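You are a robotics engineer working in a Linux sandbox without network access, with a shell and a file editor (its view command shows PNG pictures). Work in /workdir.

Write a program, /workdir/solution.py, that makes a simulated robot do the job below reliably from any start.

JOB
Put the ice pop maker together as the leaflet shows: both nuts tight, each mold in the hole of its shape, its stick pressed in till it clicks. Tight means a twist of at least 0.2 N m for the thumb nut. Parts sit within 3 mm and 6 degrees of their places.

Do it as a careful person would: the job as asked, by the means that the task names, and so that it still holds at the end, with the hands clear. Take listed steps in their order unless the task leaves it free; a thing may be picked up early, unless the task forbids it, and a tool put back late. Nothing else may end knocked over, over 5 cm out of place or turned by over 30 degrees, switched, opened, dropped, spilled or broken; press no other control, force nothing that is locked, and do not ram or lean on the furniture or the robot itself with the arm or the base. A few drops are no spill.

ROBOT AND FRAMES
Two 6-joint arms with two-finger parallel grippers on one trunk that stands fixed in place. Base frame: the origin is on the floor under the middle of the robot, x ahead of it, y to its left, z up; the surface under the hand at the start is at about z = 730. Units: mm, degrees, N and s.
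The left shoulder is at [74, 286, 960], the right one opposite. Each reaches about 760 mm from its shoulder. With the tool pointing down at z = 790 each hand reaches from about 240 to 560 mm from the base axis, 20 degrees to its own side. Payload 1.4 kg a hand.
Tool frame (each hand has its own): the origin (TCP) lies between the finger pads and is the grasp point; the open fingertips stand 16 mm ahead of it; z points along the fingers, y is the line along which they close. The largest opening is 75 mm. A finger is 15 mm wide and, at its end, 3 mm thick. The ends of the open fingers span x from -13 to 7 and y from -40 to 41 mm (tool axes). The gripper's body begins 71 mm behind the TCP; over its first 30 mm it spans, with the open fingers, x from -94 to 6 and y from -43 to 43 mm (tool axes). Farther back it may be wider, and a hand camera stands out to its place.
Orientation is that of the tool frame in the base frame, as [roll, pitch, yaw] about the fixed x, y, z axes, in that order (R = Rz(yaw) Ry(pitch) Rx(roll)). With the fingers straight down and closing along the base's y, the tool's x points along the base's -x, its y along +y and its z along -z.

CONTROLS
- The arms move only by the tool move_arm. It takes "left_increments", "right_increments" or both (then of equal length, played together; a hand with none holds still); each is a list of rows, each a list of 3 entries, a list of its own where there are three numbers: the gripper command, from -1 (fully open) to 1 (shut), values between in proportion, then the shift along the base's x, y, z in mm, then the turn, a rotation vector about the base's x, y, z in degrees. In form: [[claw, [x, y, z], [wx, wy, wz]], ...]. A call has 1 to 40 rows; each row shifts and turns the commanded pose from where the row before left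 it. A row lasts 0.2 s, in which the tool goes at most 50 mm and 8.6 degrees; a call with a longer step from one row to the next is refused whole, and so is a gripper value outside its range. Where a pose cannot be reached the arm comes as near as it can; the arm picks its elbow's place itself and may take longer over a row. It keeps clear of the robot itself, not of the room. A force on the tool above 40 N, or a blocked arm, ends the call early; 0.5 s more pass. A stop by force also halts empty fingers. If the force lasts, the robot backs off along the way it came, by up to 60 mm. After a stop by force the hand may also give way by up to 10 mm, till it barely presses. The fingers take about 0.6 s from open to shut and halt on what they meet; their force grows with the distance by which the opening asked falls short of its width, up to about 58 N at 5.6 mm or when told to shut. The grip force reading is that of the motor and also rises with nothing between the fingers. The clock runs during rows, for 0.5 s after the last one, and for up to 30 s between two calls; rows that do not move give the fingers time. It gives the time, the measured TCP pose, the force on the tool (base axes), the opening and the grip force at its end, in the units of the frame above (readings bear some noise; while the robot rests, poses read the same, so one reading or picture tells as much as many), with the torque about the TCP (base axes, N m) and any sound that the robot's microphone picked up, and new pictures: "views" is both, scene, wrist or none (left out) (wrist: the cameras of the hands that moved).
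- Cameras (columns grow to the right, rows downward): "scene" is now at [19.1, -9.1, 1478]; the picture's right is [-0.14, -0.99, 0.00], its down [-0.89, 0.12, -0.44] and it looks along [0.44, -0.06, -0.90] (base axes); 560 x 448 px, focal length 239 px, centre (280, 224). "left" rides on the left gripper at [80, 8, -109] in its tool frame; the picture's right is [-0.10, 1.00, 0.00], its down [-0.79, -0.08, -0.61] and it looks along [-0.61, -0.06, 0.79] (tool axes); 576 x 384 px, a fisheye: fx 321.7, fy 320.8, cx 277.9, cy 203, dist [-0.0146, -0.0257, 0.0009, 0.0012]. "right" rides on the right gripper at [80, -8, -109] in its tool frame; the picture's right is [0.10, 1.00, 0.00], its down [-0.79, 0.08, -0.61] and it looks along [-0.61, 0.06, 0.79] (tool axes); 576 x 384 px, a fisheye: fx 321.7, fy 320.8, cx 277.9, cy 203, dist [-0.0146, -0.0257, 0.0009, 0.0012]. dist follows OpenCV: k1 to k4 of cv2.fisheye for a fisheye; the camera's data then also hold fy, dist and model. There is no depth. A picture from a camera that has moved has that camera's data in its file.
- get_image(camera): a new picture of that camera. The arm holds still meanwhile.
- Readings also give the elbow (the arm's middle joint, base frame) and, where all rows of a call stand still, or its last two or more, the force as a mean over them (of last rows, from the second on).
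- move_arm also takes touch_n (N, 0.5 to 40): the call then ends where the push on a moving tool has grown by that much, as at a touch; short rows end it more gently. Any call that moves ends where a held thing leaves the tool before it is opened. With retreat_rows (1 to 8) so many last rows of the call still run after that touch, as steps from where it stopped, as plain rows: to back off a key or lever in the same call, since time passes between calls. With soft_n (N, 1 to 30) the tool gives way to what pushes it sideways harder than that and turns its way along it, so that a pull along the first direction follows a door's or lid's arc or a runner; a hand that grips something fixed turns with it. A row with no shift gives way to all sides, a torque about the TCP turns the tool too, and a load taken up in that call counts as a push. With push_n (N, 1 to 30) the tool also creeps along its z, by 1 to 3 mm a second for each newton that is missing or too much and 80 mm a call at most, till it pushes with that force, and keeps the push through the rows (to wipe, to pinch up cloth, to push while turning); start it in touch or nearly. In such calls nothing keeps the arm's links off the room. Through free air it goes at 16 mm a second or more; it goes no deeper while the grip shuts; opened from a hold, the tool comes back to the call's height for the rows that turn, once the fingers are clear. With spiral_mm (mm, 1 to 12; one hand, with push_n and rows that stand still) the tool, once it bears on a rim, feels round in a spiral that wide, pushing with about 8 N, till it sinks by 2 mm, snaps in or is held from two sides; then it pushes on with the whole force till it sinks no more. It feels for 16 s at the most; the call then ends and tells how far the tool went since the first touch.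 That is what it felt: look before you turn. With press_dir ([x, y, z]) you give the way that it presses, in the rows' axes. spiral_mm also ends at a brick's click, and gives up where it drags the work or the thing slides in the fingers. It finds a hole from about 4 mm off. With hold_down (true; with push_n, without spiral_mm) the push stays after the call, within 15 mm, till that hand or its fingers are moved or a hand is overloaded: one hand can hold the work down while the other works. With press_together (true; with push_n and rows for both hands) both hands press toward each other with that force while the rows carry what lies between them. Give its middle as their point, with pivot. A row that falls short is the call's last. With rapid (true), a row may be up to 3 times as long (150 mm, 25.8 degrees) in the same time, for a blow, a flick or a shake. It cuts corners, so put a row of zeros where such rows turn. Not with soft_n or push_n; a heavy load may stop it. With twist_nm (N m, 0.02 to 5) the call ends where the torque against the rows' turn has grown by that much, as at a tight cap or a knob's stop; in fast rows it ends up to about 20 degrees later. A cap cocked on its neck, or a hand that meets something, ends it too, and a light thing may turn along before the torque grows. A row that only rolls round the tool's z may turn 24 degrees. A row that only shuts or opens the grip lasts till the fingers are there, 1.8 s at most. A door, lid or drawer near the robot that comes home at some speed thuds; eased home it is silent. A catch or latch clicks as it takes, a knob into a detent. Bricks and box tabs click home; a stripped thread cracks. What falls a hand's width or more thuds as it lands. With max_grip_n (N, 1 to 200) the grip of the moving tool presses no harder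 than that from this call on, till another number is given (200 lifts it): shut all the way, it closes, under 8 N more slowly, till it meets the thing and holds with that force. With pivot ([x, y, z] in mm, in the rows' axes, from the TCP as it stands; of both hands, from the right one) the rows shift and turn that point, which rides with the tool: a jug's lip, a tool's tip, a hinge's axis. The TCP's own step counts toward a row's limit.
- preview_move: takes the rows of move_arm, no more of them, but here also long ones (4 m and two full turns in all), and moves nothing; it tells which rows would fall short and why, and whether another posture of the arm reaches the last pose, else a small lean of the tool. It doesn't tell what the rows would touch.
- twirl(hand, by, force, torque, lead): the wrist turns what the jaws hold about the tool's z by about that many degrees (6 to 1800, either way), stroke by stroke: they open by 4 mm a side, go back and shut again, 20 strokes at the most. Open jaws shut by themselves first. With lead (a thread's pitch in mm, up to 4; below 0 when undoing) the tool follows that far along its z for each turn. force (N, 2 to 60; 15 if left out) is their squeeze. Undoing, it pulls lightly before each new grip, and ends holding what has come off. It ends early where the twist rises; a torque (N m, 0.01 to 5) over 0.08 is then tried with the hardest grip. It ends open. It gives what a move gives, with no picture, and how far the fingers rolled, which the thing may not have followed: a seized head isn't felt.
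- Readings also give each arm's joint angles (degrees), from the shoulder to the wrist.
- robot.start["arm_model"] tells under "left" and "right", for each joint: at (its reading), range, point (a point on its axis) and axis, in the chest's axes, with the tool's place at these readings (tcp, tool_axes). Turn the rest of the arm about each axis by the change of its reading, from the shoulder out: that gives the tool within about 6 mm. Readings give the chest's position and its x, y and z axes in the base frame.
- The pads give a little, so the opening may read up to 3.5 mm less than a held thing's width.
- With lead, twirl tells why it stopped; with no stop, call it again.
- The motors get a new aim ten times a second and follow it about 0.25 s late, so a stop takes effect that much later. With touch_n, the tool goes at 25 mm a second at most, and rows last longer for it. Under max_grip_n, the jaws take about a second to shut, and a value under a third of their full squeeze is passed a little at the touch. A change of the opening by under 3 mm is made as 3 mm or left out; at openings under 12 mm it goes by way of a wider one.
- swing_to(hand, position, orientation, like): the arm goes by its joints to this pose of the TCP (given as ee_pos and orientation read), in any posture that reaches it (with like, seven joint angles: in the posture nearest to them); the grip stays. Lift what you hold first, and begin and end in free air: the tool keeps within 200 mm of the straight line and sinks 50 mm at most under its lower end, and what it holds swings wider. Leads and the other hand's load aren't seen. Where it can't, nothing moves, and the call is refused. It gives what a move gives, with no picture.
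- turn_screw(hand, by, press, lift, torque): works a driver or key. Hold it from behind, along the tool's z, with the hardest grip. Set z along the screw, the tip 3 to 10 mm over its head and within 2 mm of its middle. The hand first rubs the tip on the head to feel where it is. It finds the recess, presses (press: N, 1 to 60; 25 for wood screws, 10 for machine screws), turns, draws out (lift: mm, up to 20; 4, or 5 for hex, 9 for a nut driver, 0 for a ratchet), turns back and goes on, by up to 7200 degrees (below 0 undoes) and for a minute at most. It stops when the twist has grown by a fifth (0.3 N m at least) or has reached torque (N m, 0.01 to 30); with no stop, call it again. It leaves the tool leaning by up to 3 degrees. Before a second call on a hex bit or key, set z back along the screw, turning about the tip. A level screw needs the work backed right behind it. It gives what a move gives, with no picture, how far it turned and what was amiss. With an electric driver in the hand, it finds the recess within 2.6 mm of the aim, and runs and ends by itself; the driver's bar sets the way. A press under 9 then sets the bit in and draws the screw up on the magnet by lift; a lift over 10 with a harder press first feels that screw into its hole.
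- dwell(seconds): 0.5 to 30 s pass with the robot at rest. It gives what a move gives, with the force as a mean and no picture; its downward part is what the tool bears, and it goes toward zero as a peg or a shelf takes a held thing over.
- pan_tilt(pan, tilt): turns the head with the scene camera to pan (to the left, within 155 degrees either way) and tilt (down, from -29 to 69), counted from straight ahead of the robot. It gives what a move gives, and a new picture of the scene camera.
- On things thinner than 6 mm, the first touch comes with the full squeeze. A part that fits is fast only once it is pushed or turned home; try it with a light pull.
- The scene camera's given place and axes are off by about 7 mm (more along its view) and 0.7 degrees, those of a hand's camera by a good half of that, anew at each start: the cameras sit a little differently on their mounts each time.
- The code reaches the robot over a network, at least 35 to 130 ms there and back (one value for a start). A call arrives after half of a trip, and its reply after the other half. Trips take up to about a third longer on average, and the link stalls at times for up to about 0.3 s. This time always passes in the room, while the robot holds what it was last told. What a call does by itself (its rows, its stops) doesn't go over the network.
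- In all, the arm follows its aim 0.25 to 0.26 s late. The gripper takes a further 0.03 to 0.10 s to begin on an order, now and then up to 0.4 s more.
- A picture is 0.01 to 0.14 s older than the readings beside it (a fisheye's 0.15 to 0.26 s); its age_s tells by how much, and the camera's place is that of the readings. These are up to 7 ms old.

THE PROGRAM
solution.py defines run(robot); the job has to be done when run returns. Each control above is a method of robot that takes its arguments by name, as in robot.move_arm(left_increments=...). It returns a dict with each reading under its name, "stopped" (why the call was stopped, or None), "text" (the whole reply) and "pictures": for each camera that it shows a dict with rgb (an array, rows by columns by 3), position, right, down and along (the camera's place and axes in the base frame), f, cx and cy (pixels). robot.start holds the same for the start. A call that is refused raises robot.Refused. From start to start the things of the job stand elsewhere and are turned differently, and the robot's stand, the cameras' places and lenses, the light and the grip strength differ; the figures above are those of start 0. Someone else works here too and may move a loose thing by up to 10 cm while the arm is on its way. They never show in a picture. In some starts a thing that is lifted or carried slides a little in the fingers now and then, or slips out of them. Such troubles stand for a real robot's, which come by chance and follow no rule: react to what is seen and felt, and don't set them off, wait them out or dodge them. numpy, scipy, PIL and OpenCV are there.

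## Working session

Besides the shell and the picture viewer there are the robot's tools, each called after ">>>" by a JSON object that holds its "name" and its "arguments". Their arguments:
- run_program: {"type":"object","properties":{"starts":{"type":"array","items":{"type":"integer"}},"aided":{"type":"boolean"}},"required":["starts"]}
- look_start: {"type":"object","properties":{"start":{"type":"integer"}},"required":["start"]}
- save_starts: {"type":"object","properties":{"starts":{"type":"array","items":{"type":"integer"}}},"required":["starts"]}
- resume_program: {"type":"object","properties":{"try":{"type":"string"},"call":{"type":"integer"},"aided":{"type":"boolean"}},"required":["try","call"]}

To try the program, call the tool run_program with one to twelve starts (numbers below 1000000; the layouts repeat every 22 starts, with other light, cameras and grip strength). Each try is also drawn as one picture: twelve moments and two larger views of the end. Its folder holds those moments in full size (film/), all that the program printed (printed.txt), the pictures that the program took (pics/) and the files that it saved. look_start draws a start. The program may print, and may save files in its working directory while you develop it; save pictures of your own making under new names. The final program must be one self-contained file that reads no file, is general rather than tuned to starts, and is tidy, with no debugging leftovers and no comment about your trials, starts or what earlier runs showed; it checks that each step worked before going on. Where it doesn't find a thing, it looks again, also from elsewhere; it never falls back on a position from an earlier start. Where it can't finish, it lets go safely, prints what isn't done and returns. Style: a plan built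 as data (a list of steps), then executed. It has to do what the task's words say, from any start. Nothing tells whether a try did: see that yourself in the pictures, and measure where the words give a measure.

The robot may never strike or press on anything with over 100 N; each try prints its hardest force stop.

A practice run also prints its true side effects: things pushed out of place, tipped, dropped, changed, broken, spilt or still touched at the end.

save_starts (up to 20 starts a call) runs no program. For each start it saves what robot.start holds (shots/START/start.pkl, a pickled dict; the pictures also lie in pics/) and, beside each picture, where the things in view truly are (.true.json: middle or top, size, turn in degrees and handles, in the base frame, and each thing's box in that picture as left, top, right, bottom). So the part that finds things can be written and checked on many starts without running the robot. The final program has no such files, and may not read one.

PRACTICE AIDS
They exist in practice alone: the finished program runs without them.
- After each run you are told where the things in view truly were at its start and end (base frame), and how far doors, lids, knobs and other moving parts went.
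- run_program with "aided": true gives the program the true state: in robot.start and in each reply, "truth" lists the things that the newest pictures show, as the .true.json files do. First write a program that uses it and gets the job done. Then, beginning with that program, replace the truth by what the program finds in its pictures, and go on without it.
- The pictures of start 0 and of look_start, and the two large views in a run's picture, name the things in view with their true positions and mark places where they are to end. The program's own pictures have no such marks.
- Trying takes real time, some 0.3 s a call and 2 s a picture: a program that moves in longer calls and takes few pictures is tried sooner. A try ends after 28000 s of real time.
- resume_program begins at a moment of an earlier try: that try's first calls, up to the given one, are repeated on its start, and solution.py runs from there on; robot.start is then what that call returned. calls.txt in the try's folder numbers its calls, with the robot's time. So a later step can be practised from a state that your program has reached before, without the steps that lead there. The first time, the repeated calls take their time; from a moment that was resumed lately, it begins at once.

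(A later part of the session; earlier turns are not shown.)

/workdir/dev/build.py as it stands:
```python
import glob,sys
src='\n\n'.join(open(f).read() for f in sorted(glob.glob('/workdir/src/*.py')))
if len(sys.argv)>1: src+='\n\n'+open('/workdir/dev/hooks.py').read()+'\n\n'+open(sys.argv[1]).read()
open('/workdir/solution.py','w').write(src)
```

```bash
cd /workdir; du -sh runs; df -h . | tail -1
```

```text
5.2G	runs
/dev/vda        252G  7.0G   75G   9% /
```

```bash
cd /workdir
cp -r src /tmp/src_ctx12; cp -r src dev/src_ctx12; python3 dev/build.py /workdir/dev/xall.py; cat dev/xall.py; cat dev/hooks.py; ls runs/035_start47 runs/036_start67
```

```text
@guarded
def run(robot):
    carry_on(Job(_Robot(robot)))
# ---- development hooks (not part of the final program)
import pickle as _pickle, time as _time, io as _io, os as _os, traceback as _tb
np.set_printoptions(precision=2,suppress=True,linewidth=170)
_NAMED={**{'S:'+k:v for k,v in SHAPES.items()}}
class _P(_pickle.Pickler):
    def persistent_id(s,o):
        if isinstance(o,type) and globals().get(o.__name__) is o and o.__module__==World.__module__: return 'C:'+o.__name__
        if isinstance(o,Shape): return [k for k,v in _NAMED.items() if v is o][0]
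        if isinstance(o,_Robot): return 'R'
    def reducer_override(s,o):
        t=type(o)
        if globals().get(t.__name__) is t and t.__module__==World.__module__ and not isinstance(o,(Shape,tuple)):
            return object.__new__,(t,),o.__dict__
        return NotImplemented
class _U(_pickle.Unpickler):
    def persistent_load(s,k): return None if k=='R' else globals()[k[2:]] if k[0]=='C' else _NAMED[k]
def _dump(o,f):
    d=o.__dict__.get('done') if isinstance(o,Job) else None
    if d: o.done=[PLAN.index(x) for x in d]
    _P(open(f,'wb')).dump(o)
    if d: o.done=d
def _load(f):
    o=_U(open(f,'rb')).load()
    if isinstance(o,Job): o.done=[PLAN[i] for i in o.done]
    for w in (o,getattr(o,'world',0),o[0] if isinstance(o,tuple) else 0):
        for b in getattr(w,'bodies',()): b.__dict__.setdefault('clicked',False);b.__dict__.setdefault('goal',None)
    return o
class _Robot:
    def __init__(s,r,n=0):
        s.r=r;s.start=r.start;s.Refused=r.Refused;s.n=n;s.f=open('log.pkl','wb');s.put('start',{},r.start);s.t=0
    def put(s,name,k,o):
        o=dict(o);o['pictures']={c:dict(p,rgb=cv2.imencode('.png',p['rgb'])[1]) for c,p in (o.get('pictures') or {}).items()}
        _pickle.dump((s.n,name,k,o),s.f);s.f.flush()
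    def __getattr__(s,name):
        def f(**k):
            o=getattr(s.r,name)(**k);s.n+=1;s.put(name,k,o);s.t=o.get('time',s.t)
            if o.get('stopped'): print(f'  [{s.n}] stopped:',o['stopped'])
            if o.get('heard'): print(f'  [{s.n}] heard:',o['heard'],[o.get(h+'_wrist_force') for h in HANDS if h+'_increments' in k])
            for key in o:
                if 'out of reach' in key: print(f'  [{s.n}]',key,o[key])
            return o
        return f
def brief(b): return f'{b.kind} {b.centre.round(1)} z{b.T[:3,2].round(2)} x{b.T[:3,0].round(2)} sup {b.support:.2f}/{b.evidence:.0f}'
def overlay(w,c,sc=1.5,crop=None):
    im=cv2.resize(c.rgb[...,::-1].clip(0,255).astype(np.uint8),None,fx=sc,fy=sc,interpolation=cv2.INTER_CUBIC)
    for b in w.bodies:
        e=Edges(c,b.shape,b.T,[(o.shape,o.T) for o in w.bodies if o is not b])
        for u,k in zip((c.pixels(apply(b.T,b.shape.points[e.index]))+.5)*sc-.5,e.by_colour): cv2.circle(im,tuple((u*16).astype(int).tolist()),14,(255,0,255) if k else (0,0,0),-1,cv2.LINE_AA,4)
    if crop is not None: im=im[int(crop[1]*sc):int(crop[3]*sc),int(crop[0]*sc):int(crop[2]*sc)]
    return im[::-1,::-1].copy() if c.name!='scene' else im
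_look=Rig.look
def _look2(self,hand,wary=False):
    _os.makedirs('w',exist_ok=True)
    pic=self.snap(hand);_dump((self.world,{}),f'w/{self.robot.n}_before.pkl')
    self.snap=lambda h:pic
    try: r=_look(self,hand,wary)
    finally: del self.snap
    _dump(self.world,f'w/{self.robot.n}.pkl')
    low=[f'{b.kind} {b.support:.2f}/{b.evidence:.0f}{"?" if b.doubted else ""}' for b in self.world.bodies if b.doubted or b.support<.35 and b.evidence>(25 if b.kind in PARTS else 150)]
    if low: print(f'  [{self.robot.n}] low',low)
    return r
Rig.look=_look2
def _tilt(T): return round(math.degrees(math.acos(np.clip(-T[2,2],-1,1))))
def _trace(cls,name,before=None,after=None):
    f=getattr(cls,name)
    def g(s,*a,**k):
        if before: print(f'  [{s.robot.n}] {name}',before(s,*a,**k))
        r=f(s,*a,**k)
        if after: print(f'  [{s.robot.n}] {name} ->',after(s,r,*a,**k))
        return r
    setattr(cls,name,g)
def _hold(b,h): return f'{b.kind} at {b.centre.round()} {h.hand} w{h.width:.0f} z{apply(h.T,PAD)[2]:.0f} t{_tilt(b.T@h.T)} c{h.cost:.1f}{" askew" if h.askew else ""} exit {h.exit and np.round(h.exit[-1])}'
_trace(Job,'pinch',lambda s,b,h:_hold(b,h),lambda s,r,b,h:f'opening {s.arms[h.hand].opening}')
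_trace(Job,'take',None,lambda s,r,b,h:f'sup {b.support:.2f}/{b.evidence:.0f} off plan {np.concatenate(gap(invert(h.T),b.grip)).round(1)}')
_trace(Job,'hand_over',lambda s,b,l:apply(l.T,b.shape.centre).round(),lambda s,r,b,l:f'sup {b.support:.2f}/{b.evidence:.0f} off plan {np.concatenate(gap(invert(l.next.T),b.grip)).round(1)}')
_trace(Job,'put_down',lambda s,b,T:f'{b.kind} {T[:3,3].round()} {T[:3,2].round(1)}',lambda s,r,b,T:brief(b))
_trace(Job,'insert',lambda s,b,seat,T:f't{_tilt(seat.parent.T@T@invert(b.grip))}',lambda s,r,b,seat,T:np.round(misfit(b,seat),1))
_trace(Job,'set_in',None,lambda s,r,b,seat,T:f'{np.round(misfit(b,seat),1)} sup {b.support:.2f}/{b.evidence:.0f}')
_trace(Job,'feel_for',None,lambda s,r,b,z:f'{b.centre[2]-z:.1f} {s.reply[b.arm.hand+"_wrist_force"]}')
_trace(Job,'drive',None,lambda s,r,b,h,w,d,f:f'{b.kind} depth {d:.0f} force {r} clicked {b.clicked}')
_trace(Job,'nudge',lambda s,b,h:_hold(b,h))
_trace(Job,'lay_aside',lambda s,b:brief(b))
_trace(Job,'find_again',lambda s,b:brief(b))
_trace(Job,'adopt',None,lambda s,r,*a:brief(r)+(f' bore {r.bore:.1f}' if r.kind=='nut' else ''))
_trace(Job,'drag',lambda s,b,k,by,*a:by,lambda s,r,b,*a:brief(b))
_trace(Job,'pressing',None,lambda s,r,b,si,f:f'{r[0]} t{_tilt(b.T@r[1])} w{r[2]}')
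_trace(Job,'press_home',None,lambda s,r,b,seat:f'{np.round(misfit(b,seat),1)}')
_trace(Job,'tighten',lambda s,h,st,p:f'sweep {len(p)}',lambda s,r,*a:r)
_attempt=Job.attempt
def _attempt2(s,step,count):
    checkpoint(s,f'{describe(step)} #{count}');r=_attempt(s,step,count)
    if not r: s.fails=s.__dict__.get('fails',0)+1
    if s.__dict__.get('fails',0)>MAXFAILS: raise RuntimeError('too many failures')
    return r
Job.attempt=_attempt2
MAXFAILS=14
def carry_on(job,stop=99):
    left=job.execute([s for s in PLAN if s.stage<=stop])
    if left: job.finish()
    checkpoint(job,'end');say('left',[describe(s) for s in left][:3],'fails',job.__dict__.get('fails',0),'t',job.robot.t)
def checkpoint(job,tag=''):
    _os.makedirs('w',exist_ok=True);_dump(job,f'w/job{job.robot.n}.pkl');print(f'== [{job.robot.n}] t={job.robot.t} cpu={_time.process_time():.0f} {tag}')
def resumed(robot,folder,n):
    job=_load(f'/workdir/runs/{folder}/w/job{n}.pkl');job.robot=_Robot(robot,n);return job
def rep(job,h,tag=''):
    o=job.reply;a=job.arms[h];s,r=gap(a.reading,job.aims[h])
    print(f'[{job.robot.n}]',tag,h,'T',a.T[:3,3],'lag',s,r,'F',o[h+'_wrist_force'],o[h+'_torque'],'w',o[h+'_gripper_width'],o[h+'_grip_force'])
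import sys as _sys
def quiet():
    _sys.stdout=open('out.txt','w',buffering=1)
def say(*a): print(*a);print(*a,file=_sys.__stdout__ if False else _OUT)
_OUT=_sys.stdout
def guarded(f):
    def run(robot):
        global _OUT
        _OUT=_sys.stdout;quiet()
        try: f(robot)
        except Exception: print(_tb.format_exc());say(_tb.format_exc()[-200:])
        finally: _sys.stdout=_OUT
    return run
def _loud(name):
    f=getattr(Job,name)
    def g(s,*a,**k):
        try: return f(s,*a,**k)
        except Failure: raise
        except Exception: print(_tb.format_exc());raise
    setattr(Job,name,g)
for _n in 'survey draw_near stand_up place screw plug put_back inspect withdraw lay_aside review'.split(): _loud(_n)
_wo=Planner.way_out
def _wo2(s):
    r=_wo(s);print('  [0] way_out',r and (len(r),np.round(r[-1])));return r
Planner.way_out=_wo2
_trace(Job,'study',lambda s,b,p:brief(b))
runs/035_start47:
calls.txt
film.png
out.txt
printed.txt
solution.py
w

runs/036_start67:
w
```

```bash
cd /workdir; cat src/l_handling.py src/n_job.py src/o_run.py
```

```text
# ------------------------------------------------------------------ taking, carrying and letting go

GRIP_FORCE = {"base": 50, "rack": 50, "stand": 50, "plate": 200, "nut": 40, "mold": 25, "stick": 50}
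NUDGED = np.array([1.5, 1.5, 0.3, 0.5, 0.5, 2.5])


def sliding_room(world, body, by, riders=()):
    """The least room that a thing has while it slides along the table by so much."""
    space = Space(world, "left", [body, *riders], alone=True)
    space.floor -= 50
    return space.piece_room(body.shape, shifted(body.T, along([by], 20))).min()


class Handler(Surveyor):
    """Takes things and moves them."""

    whim, rack_place = 0.0, None

    def confirm(self, body, hand):
        """Looks at a thing that is about to be taken, and makes sure that it is where it was."""
        world, before = self.world, body.T
        world.loosen([body], NUDGED)
        pictures = self.look(hand)
        wanted = 0.65 if body.kind == "nut" and self.whim < 1 else 0.5
        if body.support < wanted and not body.arm and not body.home:
            world.refit(pictures, body)
            body.doubted |= body.evidence > 20 and body.support < 0.4
        self.expect_no_surprise()
        if body.kind == "nut" and not body.arm and world.turn_up(pictures, body):
            raise Failure("the nut lies the other way up")
        if norm(gap(before, body.T)[0]) > 10 or angle(before[:3, 2], body.T[:3, 2]) > 8:
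            body.doubted |= body.kind == "nut" and not body.arm and not body.home
            raise Failure(f"the {body.kind} has moved")

    def disturb(self, body):
        """Takes in that the fingers may have shifted a thing, which is then looked for anew if it lies loose."""
        self.world.loosen([body], 2 * NUDGED)
        if not body.arm and not body.home:
            body.doubted = True
            self.world.loosen([self.world.one("rack")], NUDGED * LEVEL)

    def widest(self, body, hand, local, least):
        """The widest opening from the least up with which the fingers have room on their way in."""
        openings = np.minimum(least + np.array([14, 9, 4, 0]), FULL_OPEN)
        space = Space(self.world, hand, [body])
        room = np.min([space.room(np.tile(backed(body.T @ local, distance), (4, 1, 1)), openings)
                       for distance in (0, 15, 32, STAND_OFF)], 0)
        return openings[np.minimum(room, (openings - least) / 2 + 4.5).argmax()]

    def reach(self, body, hand, local, opening):
        """Brings the open fingers round a thing, to a pose in its frame."""
        self.openings[hand] = opening
        self.travel(hand, backed(body.T @ local, STAND_OFF), alone=not body.arm)
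        self.confirm(body, hand)
        self.slide(hand, backed(body.T @ local, 32))
        self.settle(hand, backed(body.T @ local, 26), 1.5, 1.0, 1)
        self.slide(hand, body.T @ local, pace=5)
        self.settle(hand, body.T @ local, 1.5, 1.2, 4)
        if norm(gap(self.arms[hand].T, body.T @ local)[0]) > 5:
            self.disturb(body)
            raise Failure(f"the {hand} hand does not get to the {body.kind}")

    def pinch(self, body, hold):
        """Brings the fingers round a thing and shuts them on it; higher up if they meet a mold's collar."""
        hand, arm = hold.hand, self.arms[hold.hand]
        local, least = hold.askew or (hold.T, hold.width + AJAR)
        self.reach(body, hand, local, self.widest(body, hand, local, least))
        self.open_to(hand, 0, max_grip_n=GRIP_FORCE[family(body.kind)])
        if family(body.kind) == "mold" and hold.T[2, 3] > COLLAR and arm.opening > hold.width + 3.5:
            self.open_to(hand, arm.opening + AJAR)
            self.settle(hand, arm.T @ pose(at=3.5 * hold.T[2, :3]), 1.5, 1.2, 2)
            self.open_to(hand, 0)
        if not max(hold.width - 5, 0.8) < arm.opening < hold.width + 3.5:
            self.disturb(body)
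            raise Failure(f"the {body.kind} is not between the fingers")

    def note_held(self, body, hold):
        """Takes in that the fingers have shut on a thing, which centres it and turns it flat to them."""
        world, arm = self.world, self.arms[hold.hand]
        T, axes, pad = arm.T @ invert(hold.T), arm.T[:3, :3], apply(arm.T, PAD)
        if hold.askew:
            world.put(body, T, np.array([2.5, 1, 2.5, 3, 6, 3]), arm, axes, pad)
        else:
            world.pass_to(body, arm)
            world.loosen([body], np.array([0.4, 3, 0.4, 3, 1.5, 3]), axes, pad)
            world.tie(body, T, arm, np.array([4, 0.3, 4, 0.8, 6, 0.8]), axes, pad)

    def check_hold(self, body, wary=False):
        """Makes sure by a picture how a thing lies in the fingers."""
        self.look(body.arm.hand, wary)
        self.expect_no_surprise()

    def take(self, body, hold):
        """Takes a thing out of its place; if it is caught on the way, it is put back."""
        hand, arm, way = hold.hand, self.arms[hold.hand], hold.exit
        self.pinch(body, hold)
        self.note_held(body, hold)
        body.home = None
        if hold.askew:
            self.relax(hand)
            self.look(hand)
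        if hold.askew or body.T[2, 2] < 0.97:
            way = Planner(self.world, body).way_out() or way
        poses = [arm.T, *shifted(arm.T, along([unit(way[0]) * min(norm(way[0]), 7), *way], 30))]
        for count, T in enumerate(poses[1:]):
            self.slide(hand, T, pace=7, rest=0)
            lag = gap(arm.reading, self.aims[hand])[0]
            if norm(lag[:2]) > 12 or lag[2] > 20:
                self.relax(hand)
                for back in poses[count::-1]:
                    self.slide(hand, back, pace=7, rest=0)
                self.let_go(hand)
                self.disturb(body)
                raise Failure(f"the {body.kind} is caught on its way out")
        self.check_hold(body)

    def let_go(self, hand):
        """Opens the fingers and draws them back."""
        arm = self.arms[hand]
        self.world.jolt(arm)
        if arm.load:
            self.world.pass_to(arm.load, None)
        self.open_to(hand, arm.opening + AJAR + 2)
        self.slide(hand, backed(arm.T, 50), pace=8)

    def hand_over(self, body, leg):
        giver = body.arm.hand
        self.travel(giver, leg.T @ invert(body.grip))
        self.check_hold(body)
        self.pinch(body, leg.next)
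        self.note_held(body, leg.next)
        self.let_go(giver)
        self.world.jolt(body.arm)
        self.park(giver)
        self.check_hold(body)

    def put_down(self, body, T):
        """Sets a held thing down on a flat place."""
        hand = body.arm.hand
        self.travel(hand, shifted(T, 30 * Z) @ invert(body.grip))
        self.look(hand)
        self.line_up(body, shifted(T, 6 * Z), 3)
        self.lower(hand, body.T[2, 3] - T[2, 3] + 3)
        self.let_go(hand)
        rest = shifted(T, (body.T[:3, 3] - T[:3, 3]) * (1, 1, 0))
        self.world.put(body, rest, np.array([3, 3, 1, 1, 1, 4] if T[2, 2] > 0.99 else [4, 4, 3, 6, 6, 6]))
        self.look(hand)

    def lay_aside(self, body):
        """Frees the hand that holds a thing, by putting the thing wherever it can rest."""
        planner = Planner(self.world, body)
        T = planner.resting_place(planner.held())
        if T is None:
            raise Failure(f"there is no place to put the {body.kind} down")
        self.put_down(body, T)

    def nudge(self, body, hold):
        """Pushes a thing along with the fingertips, after which it has to be found anew."""
        arm, (by,) = self.arms[hold.hand], hold.exit
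        self.reach(body, hold.hand, hold.T, hold.width)
        start = arm.T
        for step in along([by], 20):
            self.slide(hold.hand, shifted(start, step), pace=4)
        body.T, body.doubted = shifted(body.T, (arm.T - start)[:3, 3] * (1, 1, 0) - 5 * unit(by)), True
        self.world.loosen([body], 4 * NUDGED)
        self.slide(hold.hand, shifted(arm.T, -5 * unit(by)))
        self.slide(hold.hand, backed(arm.T, 50), pace=8)
        raise Failure(f"the {body.kind} had to be pushed into the open")

    def drag(self, body, near, by, riders=()):
        """Slides the base or the rack along the table by a socket near a point, with what rides on it."""
        every, holds, group = grasps_of(body.kind), [], [body, *riders]
        poses = body.T @ every.poses
        for hand in HANDS:
            costs = hardship(Space(self.world, hand, alone=True), [poses, backed(poses, STAND_OFF)], every.widths + AJAR)
            stages = [shifted(poses, by / 2), shifted(poses, by), backed(shifted(poses, by), 50)]
            costs += hardship(Space(self.world, hand, group, alone=True), stages, every.widths + AJAR)
            costs += every.costs + poses[:, 2, 2] + norm(poses[:, :3, 3] - near) / 100
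            costs += self.whim * CHANCE.random(len(costs))
            holds += [Hold(hand, every.poses[i], every.widths[i], costs[i]) for i in best_of(costs, poses, 1)]
        if not holds:
            raise Failure(f"no hand reaches the {body.kind}")
        hold = min(holds, key=lambda hold: hold.cost)
        hand, arm = hold.hand, self.arms[hold.hand]
        self.pinch(body, hold)
        start = arm.T
        for pace in (6, 3):
            self.slide(hand, shifted(start, by), pace)
        for each in group:
            each.T = twist(np.concatenate(gap(start, arm.T)) * LEVEL, start[:3, 3]) @ each.T
        self.world.loosen(group, np.array([2, 2, 0.1, 0.05, 0.05, 3]), about=arm.T[:3, 3])
        self.relax(hand)
        self.let_go(hand)
        self.look(hand)
        self.expect_no_surprise()

    def cargo(self, rack):
        """The loose parts that rest on the rack."""
        return [body for body in self.world.bodies if body.kind in PARTS and not body.arm and not body.home
                and (abs(apply(invert(rack.T), body.centre)[:2]) < 115).all()]

    def draw_rack(self, part, cost):
        """Slides the rack nearer, if a part on it costs much less to take then; tells whether it did."""
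        world, rack = self.world, self.world.one("rack")
        cargo, by = self.cargo(rack), (world.table[0, 0] + 70 - rack.T[0, 3]) * X
        if part not in cargo or norm(by) < 50 or self.whim > 2:
            return False
        with imagined([rack, *cargo], by):
            if Planner(world, part).least_cost() > min(cost - 2.5, HARD):
                return False
        if sliding_room(world, rack, by, cargo) < 8:
            if self.whim < 1:
                raise Failure("other things lie in the way of the rack")
            return False
        self.rack_place = self.rack_place or tuple(rack.T[:3, 3])
        self.drag(rack, rack.centre, by, cargo)
        return True

    def fetch(self, bodies, seat):
        """Gets one of some parts into a hand that can seat it; gives the part and its pose in the seat."""
        for load in [arm.load for arm in self.arms.values() if arm.load and arm.load not in bodies]:
            self.lay_aside(load)
        bodies = [body for body in bodies if body.arm] or bodies
        for _ in range(7):
            legs = [(body, Planner(self.world, body, self.whim).leg(seat)) for body in bodies]
            body, leg = min(legs, key=lambda each: each[1].cost if each[1] else np.inf)
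            cost = leg.hold.cost + 2 * min(self.whim, 1) if leg and leg.to != "nudge" else np.inf
            if cost > HARD and self.draw_rack(body, cost):
                continue
            if not leg:
                break
            bodies = [body]
            if leg.to == "nudge":
                self.nudge(body, leg.hold)
            if not body.arm:
                self.take(body, leg.hold)
                shift, rotation = gap(leg.hold.T, invert(body.grip))
                if norm(shift) > 6 or norm(rotation) > 10:
                    continue
            if leg.to == "seat":
                return body, leg.T
            if leg.to == "over":
                self.hand_over(body, leg)
            else:
                self.put_down(body, leg.T)
        raise Failure(f"no way is found to bring the {bodies[0].kind} to its place")

    def withdraw(self, hand):
        """Gets a hand out of a tight spot, back along its fingers or upward."""
        arm, space = self.arms[hand], Space(self.world, hand)
        load = arm.load and (arm.load.shape, arm.load.grip)
        if not load and self.openings[hand] == 0:
            self.relax(hand)
            self.open_to(hand, arm.opening + AJAR + 5)
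        if space.room([arm.T], load=load)[0] > 12:
            return
        plain, aslant = [Z] if load else [-arm.T[:3, 2], Z], unit(rot(Z, range(0, 360, 45)) @ X + Z / 3)
        ways = []
        for bonus, directions in ((8, plain), (0, aslant)):
            for length, direction in itertools.product((50, 90), directions):
                poses = np.array(between(arm.T, shifted(arm.T, length * direction), 10, 9))
                if arm.solve(poses)[1].min() > 1:
                    room = space.room(poses, load=load)
                    ways.append((bonus + min(room[-1], 15) + 3 * min(room.min(), 6), poses[-1]))
        if ways:
            self.slide(hand, max(ways, key=lambda way: way[0])[1], pace=7)

    def off_by(self, body, T, level):
        """How far a thing lies sideways from where it would be at pose T, from its underside up to a level."""
        low, high = body.shape.solids[0].low, body.shape.solids[0].high
        corners = block((low[0], high[0]), (low[1], high[1]), (0, level)) * (0.85, 0.5, 1)
        return norm((apply(body.T, corners) - apply(T, corners))[:, :2]).max()

    def line_up(self, body, T, within, level=0.0, tries=6):
        """Brings a held thing to T, until it lies no more than so far to the side or meets something below."""
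        hand = body.arm.hand
        while tries > 0:
            above = max(body.T[2, 3] - T[2, 3] - 12, 0)
            self.slide(hand, shifted(T, above * Z) @ invert(body.grip), pace=6)
            tries -= 0.25 if above else 1
            if self.strain(hand) > 9 or self.off_by(body, T, level) < within and abs(body.T[2, 3] - T[2, 3]) < 2:
                break

    def sink(self, body, T, ease):
        """Lowers a held thing to T by short steps, unless it meets something and the strain grows beyond ease."""
        hand = body.arm.hand
        for _ in range(5):
            above = body.T[2, 3] - T[2, 3]
            if above > 1.5 and self.strain(hand) < ease:
                self.slide(hand, shifted(T, max(above - 7, 0) * Z) @ invert(body.grip), pace=2.5)

    def lower(self, hand, depth):
        """Aims the tool so much lower, less by what it presses on something already."""
        depth -= max(self.strain(hand) - 4, 0)
        self.steer(hand, [shifted(self.aims[hand], -depth * Z)], 3, 9)
# ------------------------------------------------------------------ the job

# Steps of one stage may be taken in any order; a stage begins when the one before it is done.
Step = collections.namedtuple("Step", "stage action kind where", defaults=["", ""])
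PLAN = [
    Step(0, "survey"),
    Step(1, "draw_near", "base"),
    Step(2, "stand_up", "sticks"),
    *[Step(3, "place", "stand", where) for where in ("left", "right")],
    Step(4, "place", "plate", "top"),
    *[Step(5, "screw", "nut", where) for where in ("right", "left")],
    *[Step(6, "place", form + " mold", where) for where in ("far", "near") for form in FORMS],
    *[Step(7, "plug", form + " stick", where) for where in ("far", "near") for form in FORMS],
    Step(8, "put_back", "rack"),
    Step(9, "inspect"),
]
ATTEMPTS, WITHIN_REACH = 12, 440.0


class Job(Fitter):
    """The actions of the plan, and its execution."""

    done = ()

    def pull_for(self, base):
        """The shift that brings the base's sockets to where a hand reaches down on them, and the one that needs it."""
        farthest_pull = min(self.world.table[0, 0] + 70 - base.T[0, 3], 0)
        shifts = block(np.arange(0, farthest_pull - 1, -10), (0, -15, 15, 30, 45), (0,))
        sockets = apply(base.T, block((STUD_X, -STUD_X), (0,), (0,))) + shifts[:, None]
        beyond = np.min([norm((sockets - foot)[..., :2]) for foot in ARM_FOOT.values()], 0) - WITHIN_REACH
        beyond = np.maximum(beyond, sockets[..., 0] - WITHIN_REACH).clip(0)
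        rooms = np.array([sliding_room(self.world, base, by) for by in shifts])
        costs = 4 * beyond.max(1) + norm(shifts * (0.5, 1, 0)) + 8 * (min(rooms[0], 20) - rooms).clip(0)
        best = costs.argmin() if costs[0] - costs.min() > 35 else 0
        return shifts[best], sockets[0, beyond[0].argmax()]

    def draw_near(self, kind, _):
        base = self.world.one(kind)
        for _ in range(3):
            by, socket = self.pull_for(base)
            if not by.any():
                break
            self.drag(base, socket, by)

    def stand_up(self, *_):
        """Stands those sticks in the rack that would be hard to get at once the assembly is in the way."""
        world = self.world
        for stick in [stick for stick in world.all("stick") if stick.arm or stick.T[2, 2] < 0.9]:
            if not stick.arm:
                gone = [body for body in world.bodies if body.kind in COUNTS]
                assembly = world.add("assembly", world.one("base").T, np.zeros(6))
                later = Planner(world, stick, without=gone).least_cost()
                world.remove(assembly)
                if later < 6 + 2 * self.whim or later < Planner(world, stick).least_cost() + 1.5:
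                    continue
            for seat in rack_seats(world)[:3]:
                if Planner(world, stick, self.whim).leg(seat):
                    self.set_in(stick, seat, self.fetch([stick], seat)[1])
                    break

    def occupant(self, kind, where):
        """The part that is in a place, if there is one."""
        bodies = self.world.all(kind)
        if all(body.home != where for body in bodies):
            with contextlib.suppress(Failure):
                seat = seat_of(self.world, kind, where)
                for body in [body for body in bodies if not body.home and not body.arm and sits(body, seat)][:1]:
                    body.home = where
        return next((body for body in bodies if body.home == where), None)

    def spares(self, kind):
        bodies = [body for body in self.world.all(kind) if not body.home]
        if not bodies:
            raise Failure(f"no {kind} is found")
        return bodies

    def place(self, kind, where):
        if kind.split()[0] in FORMS and not any(arm.load for arm in self.arms.values()):
            self.straighten()
        seat, body = seat_of(self.world, kind, where), self.occupant(kind, where)
        if not body:
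            body, T = self.fetch(self.spares(kind), seat)
            self.set_in(body, seat, T)
            body.home = where
        return body, seat

    def screw(self, kind, where):
        seat, nut = seat_of(self.world, kind, where), self.occupant(kind, where)
        if nut:
            hand = max(HANDS, key=lambda hand: len(sweep(self.world, hand, seat.parent)))
        else:
            nut, _ = self.fetch(self.spares(kind), seat)
            hand = nut.arm.hand
            self.start_nut(nut, seat)
            nut.home = where
        self.screw_down(nut, seat, hand)

    def plug(self, kind, where):
        stick, seat = self.place(kind, where)
        if not stick.clicked:
            self.press_home(stick, seat)

    def put_back(self, kind, _):
        """Slides the rack back to its place, if it was drawn nearer."""
        rack = self.world.one(kind)
        for _ in range(3):
            if not self.rack_place or norm(self.rack_place - rack.T[:3, 3]) < 20:
                return
            self.drag(rack, rack.centre, (self.rack_place - rack.T[:3, 3]) * (1, 1, 0), self.cargo(rack))
        raise Failure("the rack does not go back to its place")

    def inspect(self, *_):
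        """Looks the assembly over from both sides, and makes sure that every part is still in its place."""
        world = self.world
        world.shake()
        points = apply(world.one("plate").T, block(np.linspace(-120, 120, 7), (-43, 43), (25,)))
        for hand in HANDS:
            self.scan(hand, points, 2, flattest=70)
        self.expect_no_surprise()
        self.straighten()
        for body in world.built():
            if body.kind.split()[0] in FORMS and not sits(body, seat_of(world, body.kind, body.home), 1.5):
                body.home = None
                raise Failure(f"a {body.kind} has come out of its place")
        for hand in HANDS:
            self.park(hand)

    def recover(self, keep):
        """Gets the hands clear, puts down what they hold unless it is to be kept, and looks round."""
        for _ in range(4):
            try:
                for hand in HANDS:
                    self.withdraw(hand)
                for body in [arm.load for arm in self.arms.values() if arm.load]:
                    if body.doubted or not keep:
                        self.lay_aside(body)
                self.review()
                return
            except Exception as failure:
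                print("While recovering:", failure)

    def attempt(self, step, count):
        """Tries a step; tells whether it worked."""
        self.whim = min(0.5 * count, 3)
        try:
            getattr(self, step.action)(step.kind, step.where)
            return True
        except Exception as failure:
            print(f"{describe(step)}, attempt {count + 1}: {failure}")
            self.recover(keep=count % 3 < 2 and count + 1 < ATTEMPTS)
            return False

    def execute(self, plan):
        """Takes the steps stage by stage, a failed one again after the others; gives those that are not done."""
        counts, step = collections.Counter(), None
        while True:
            self.done = [each for each in self.done if not each.where or self.occupant(each.kind, each.where)]
            left = [each for each in plan if each not in self.done]
            ready = [each for each in left if each.stage == left[0].stage and counts[each] < ATTEMPTS]
            if not ready:
                return left
            if step not in ready or not any(arm.load for arm in self.arms.values()):
                step = min(ready, key=lambda each: counts[each] // 2)
            if self.attempt(step, counts[step]):
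                self.done.append(step)
            counts[step] += 1

    def finish(self):
        self.recover(keep=False)
        with contextlib.suppress(Failure):
            self.put_back("rack", "")
        for hand in HANDS:
            with contextlib.suppress(Failure):
                self.park(hand)


def describe(step):
    return " ".join(word for word in (step.action.replace("_", " "), step.where, step.kind) if word)
def run(robot):
    job = Job(robot)
    left = job.execute(PLAN)
    if left:
        job.finish()
        print("Not done:", "; ".join(describe(step) for step in left))
    else:
        print("The ice pop maker is assembled.")
```

>>> {"name": "run_program", "arguments": {"starts": [67,41,69], "aided": true}}

```text
start 67: the program ran to its end; ended at 1621 s after 875 calls; force stops 0; side effects: none; picture: runs/037_start67/film.png
truly, at the start (base frame, mm): freezer base middle [490.0, -65.0, 747.0], turned -90.0 degrees; end stand middle [440.0, -450.0, 782.0], turned -90.0 degrees; end stand middle [535.0, -450.0, 782.0], turned -90.0 degrees; mold plate middle [440.0, 310.0, 761.0], turned 0.0 degrees; round mold middle [350.0, 200.0, 782.0], turned 0.0 degrees; round mold middle [350.0, 138.0, 782.0], turned 0.0 degrees; square mold middle [440.0, 200.0, 782.0], turned 0.0 degrees; square mold middle [440.0, 138.0, 782.0], turned 0.0 degrees; flat mold middle [530.0, 200.0, 782.0], turned 0.0 degrees; flat mold middle [530.0, 138.0, 782.0], turned 0.0 degrees; thumb nut middle [344.0, -421.0, 747.0], turned 93.0 degrees; thumb nut middle [282.0, -386.0, 744.0], turned -65.0 degrees; round pop stick middle [297.0, -236.0, 762.0], turned 90.0 degrees; round pop stick middle [365.0, -355.0, 800.0], turned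 -90.0 degrees; square pop stick middle [515.0, -355.0, 800.0], turned -90.0 degrees; square pop stick middle [365.0, -280.0, 800.0], turned -90.0 degrees
truly, at the end (base frame, mm): freezer base middle [440.0, -62.0, 747.0], turned -87.0 degrees; end stand middle [446.0, -179.0, 794.0], turned -87.0 degrees; mold plate middle [440.0, -62.0, 831.0], turned -86.0 degrees; round mold middle [393.0, 0.0, 797.0], turned -96.0 degrees; round mold middle [488.0, -125.0, 797.0], turned -26.0 degrees; square mold middle [397.0, -65.0, 797.0], turned 4.0 degrees; square mold middle [483.0, -59.0, 797.0], turned 94.0 degrees; flat mold middle [478.0, 6.0, 797.0], turned -86.0 degrees; flat mold middle [401.0, -131.0, 797.0], turned -87.0 degrees; thumb nut middle [446.0, -179.0, 834.0], turned -90.0 degrees; thumb nut middle [433.0, 56.0, 834.0], turned -93.0 degrees; round pop stick middle [393.0, 0.0, 834.0], turned -86.0 degrees; round pop stick middle [488.0, -125.0, 834.0], turned 94.0 degrees; square pop stick middle [397.0, -65.0, 834.0], turned 94.0 degrees; square pop stick middle [483.0, -59.0, 834.0], turned -86.0 degrees; flat pop stick middle [400.0, -130.0, 834.0], turned -87.0 degrees
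left [] fails 0 t 1621.1

start 41: the program ran to its end; ended at 2110 s after 1048 calls; force stops 0; side effects: none; picture: runs/037_start41/film.png
truly, at the start (base frame, mm): freezer base middle [540.0, -15.0, 747.0], turned -90.0 degrees; end stand middle [490.0, -400.0, 782.0], turned -90.0 degrees; end stand middle [585.0, -400.0, 782.0], turned -90.0 degrees; mold plate middle [490.0, 360.0, 761.0], turned 0.0 degrees; round mold middle [400.0, 250.0, 782.0], turned 0.0 degrees; round mold middle [362.0, 187.0, 782.0], turned -98.0 degrees; square mold middle [490.0, 250.0, 782.0], turned 0.0 degrees; square mold middle [490.0, 188.0, 782.0], turned 0.0 degrees; flat mold middle [580.0, 250.0, 782.0], turned 0.0 degrees; flat mold middle [580.0, 188.0, 782.0], turned 0.0 degrees; thumb nut middle [422.0, -421.0, 747.0], turned 78.0 degrees; thumb nut middle [334.0, -254.0, 744.0], turned -161.0 degrees; round pop stick middle [490.0, -230.0, 800.0], turned -90.0 degrees; round pop stick middle [445.0, -357.0, 762.0], turned -112.0 degrees; square pop stick middle [565.0, -305.0, 800.0], turned -90.0 degrees; square pop stick middle [360.0, -205.0, 760.0], turned -92.0 degrees
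truly, at the end (base frame, mm): freezer base middle [455.0, -13.0, 747.0], turned -88.0 degrees; end stand middle [451.0, 105.0, 794.0], turned -89.0 degrees; end stand middle [459.0, -131.0, 794.0], turned -89.0 degrees; mold plate middle [455.0, -13.0, 831.0], turned -88.0 degrees; round mold middle [409.0, 51.0, 797.0], turned -22.0 degrees; round mold middle [500.0, -78.0, 797.0], turned -113.0 degrees; square mold middle [412.0, -15.0, 797.0], turned 2.0 degrees; square mold middle [498.0, -11.0, 797.0], turned 92.0 degrees; flat mold middle [495.0, 55.0, 797.0], turned -88.0 degrees; flat mold middle [415.0, -81.0, 797.0], turned -88.0 degrees; thumb nut middle [459.0, -131.0, 834.0], turned -75.0 degrees; thumb nut middle [451.0, 105.0, 834.0], turned 150.0 degrees; round pop stick middle [500.0, -78.0, 834.0], turned -87.0 degrees; round pop stick middle [409.0, 51.0, 834.0], turned -86.0 degrees; square pop stick middle [498.0, -11.0, 834.0], turned -88.0 degrees; square pop stick middle [412.0, -15.0, 834.0], turned -89.0 degrees
left [] fails 2 t 2109.9

start 69: the program ran to its end; ended at 2202 s after 1188 calls; force stops 0; side effects: none; picture: runs/037_start69/film.png
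truly, at the start (base frame, mm): freezer base middle [562.0, -61.0, 747.0], turned -88.0 degrees; end stand middle [540.0, -450.0, 782.0], turned -90.0 degrees; end stand middle [635.0, -450.0, 782.0], turned -90.0 degrees; mold plate middle [540.0, 310.0, 761.0], turned 0.0 degrees; round mold middle [450.0, 200.0, 782.0], turned 0.0 degrees; round mold middle [427.0, 118.0, 782.0], turned -92.0 degrees; square mold middle [540.0, 200.0, 782.0], turned 0.0 degrees; square mold middle [540.0, 138.0, 782.0], turned 0.0 degrees; flat mold middle [630.0, 200.0, 782.0], turned 0.0 degrees; flat mold middle [630.0, 138.0, 782.0], turned 0.0 degrees; thumb nut middle [383.0, -475.0, 744.0], turned 150.0 degrees; thumb nut middle [414.0, -338.0, 747.0], turned 18.0 degrees; round pop stick middle [470.0, -440.0, 762.0], turned 83.0 degrees; round pop stick middle [465.0, -355.0, 800.0], turned -90.0 degrees; square pop stick middle [615.0, -355.0, 800.0], turned -90.0 degrees; square pop stick middle [358.0, -275.0, 753.0], turned 175.0 degrees
truly, at the end (base frame, mm): freezer base middle [431.0, -72.0, 747.0], turned -100.0 degrees; end stand middle [452.0, 44.0, 794.0], turned -101.0 degrees; end stand middle [411.0, -188.0, 794.0], turned -101.0 degrees; mold plate middle [431.0, -71.0, 831.0], turned -100.0 degrees; round mold middle [401.0, 3.0, 797.0], turned -9.0 degrees; round mold middle [462.0, -143.0, 797.0], turned -148.0 degrees; square mold middle [389.0, -63.0, 797.0], turned -10.0 degrees; square mold middle [473.0, -78.0, 797.0], turned -10.0 degrees; flat mold middle [485.0, -14.0, 797.0], turned -100.0 degrees; flat mold middle [378.0, -128.0, 797.0], turned -100.0 degrees; thumb nut middle [411.0, -188.0, 834.0], turned 18.0 degrees; thumb nut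 middle [452.0, 44.0, 834.0], turned -14.0 degrees; round pop stick middle [401.0, 3.0, 834.0], turned -98.0 degrees; round pop stick middle [462.0, -143.0, 834.0], turned 81.0 degrees; square pop stick middle [473.0, -78.0, 834.0], turned -99.0 degrees; square pop stick middle [389.0, -63.0, 834.0], turned -101.0 degrees
left [] fails 1 t 2202.0
```

```bash
cd /workdir; for s in 41 69 67; do echo == $s; grep -E "attempt [0-9]+:|recovering|heard: [^s]" runs/037_start$s/out.txt; done; du -sh runs/037*; ls -la runs/037_start67 | head -20
```

```text
== 41
plug far square stick, attempt 1: the square stick has moved
plug far square stick, attempt 2: the square stick has moved
== 69
plug near flat stick, attempt 1: the right hand does not get to the flat stick
== 67
219M	runs/037_start41
183M	runs/037_start67
223M	runs/037_start69
total 44956
drwxr-xr-x  5 agent agent     4096 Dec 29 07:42 .
drwxr-xr-x 93 agent agent     4096 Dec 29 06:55 ..
-rw-r--r--  1 agent agent    18600 Jan  1  1970 calls.txt
drwxr-xr-x  2 agent agent     4096 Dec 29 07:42 film
-rw-r--r--  1 agent agent  1351179 Jan  1  1970 film.png
-rw-r--r--  1 agent agent 44441755 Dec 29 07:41 log.pkl
-rw-r--r--  1 agent agent     9961 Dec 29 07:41 out.txt
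drwxr-xr-x  2 agent agent    12288 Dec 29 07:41 pics
-rw-r--r--  1 agent agent       25 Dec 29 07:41 printed.txt
-rw-r--r--  1 agent agent   160976 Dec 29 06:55 solution.py
drwxr-xr-x  2 agent agent    12288 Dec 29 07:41 w
```

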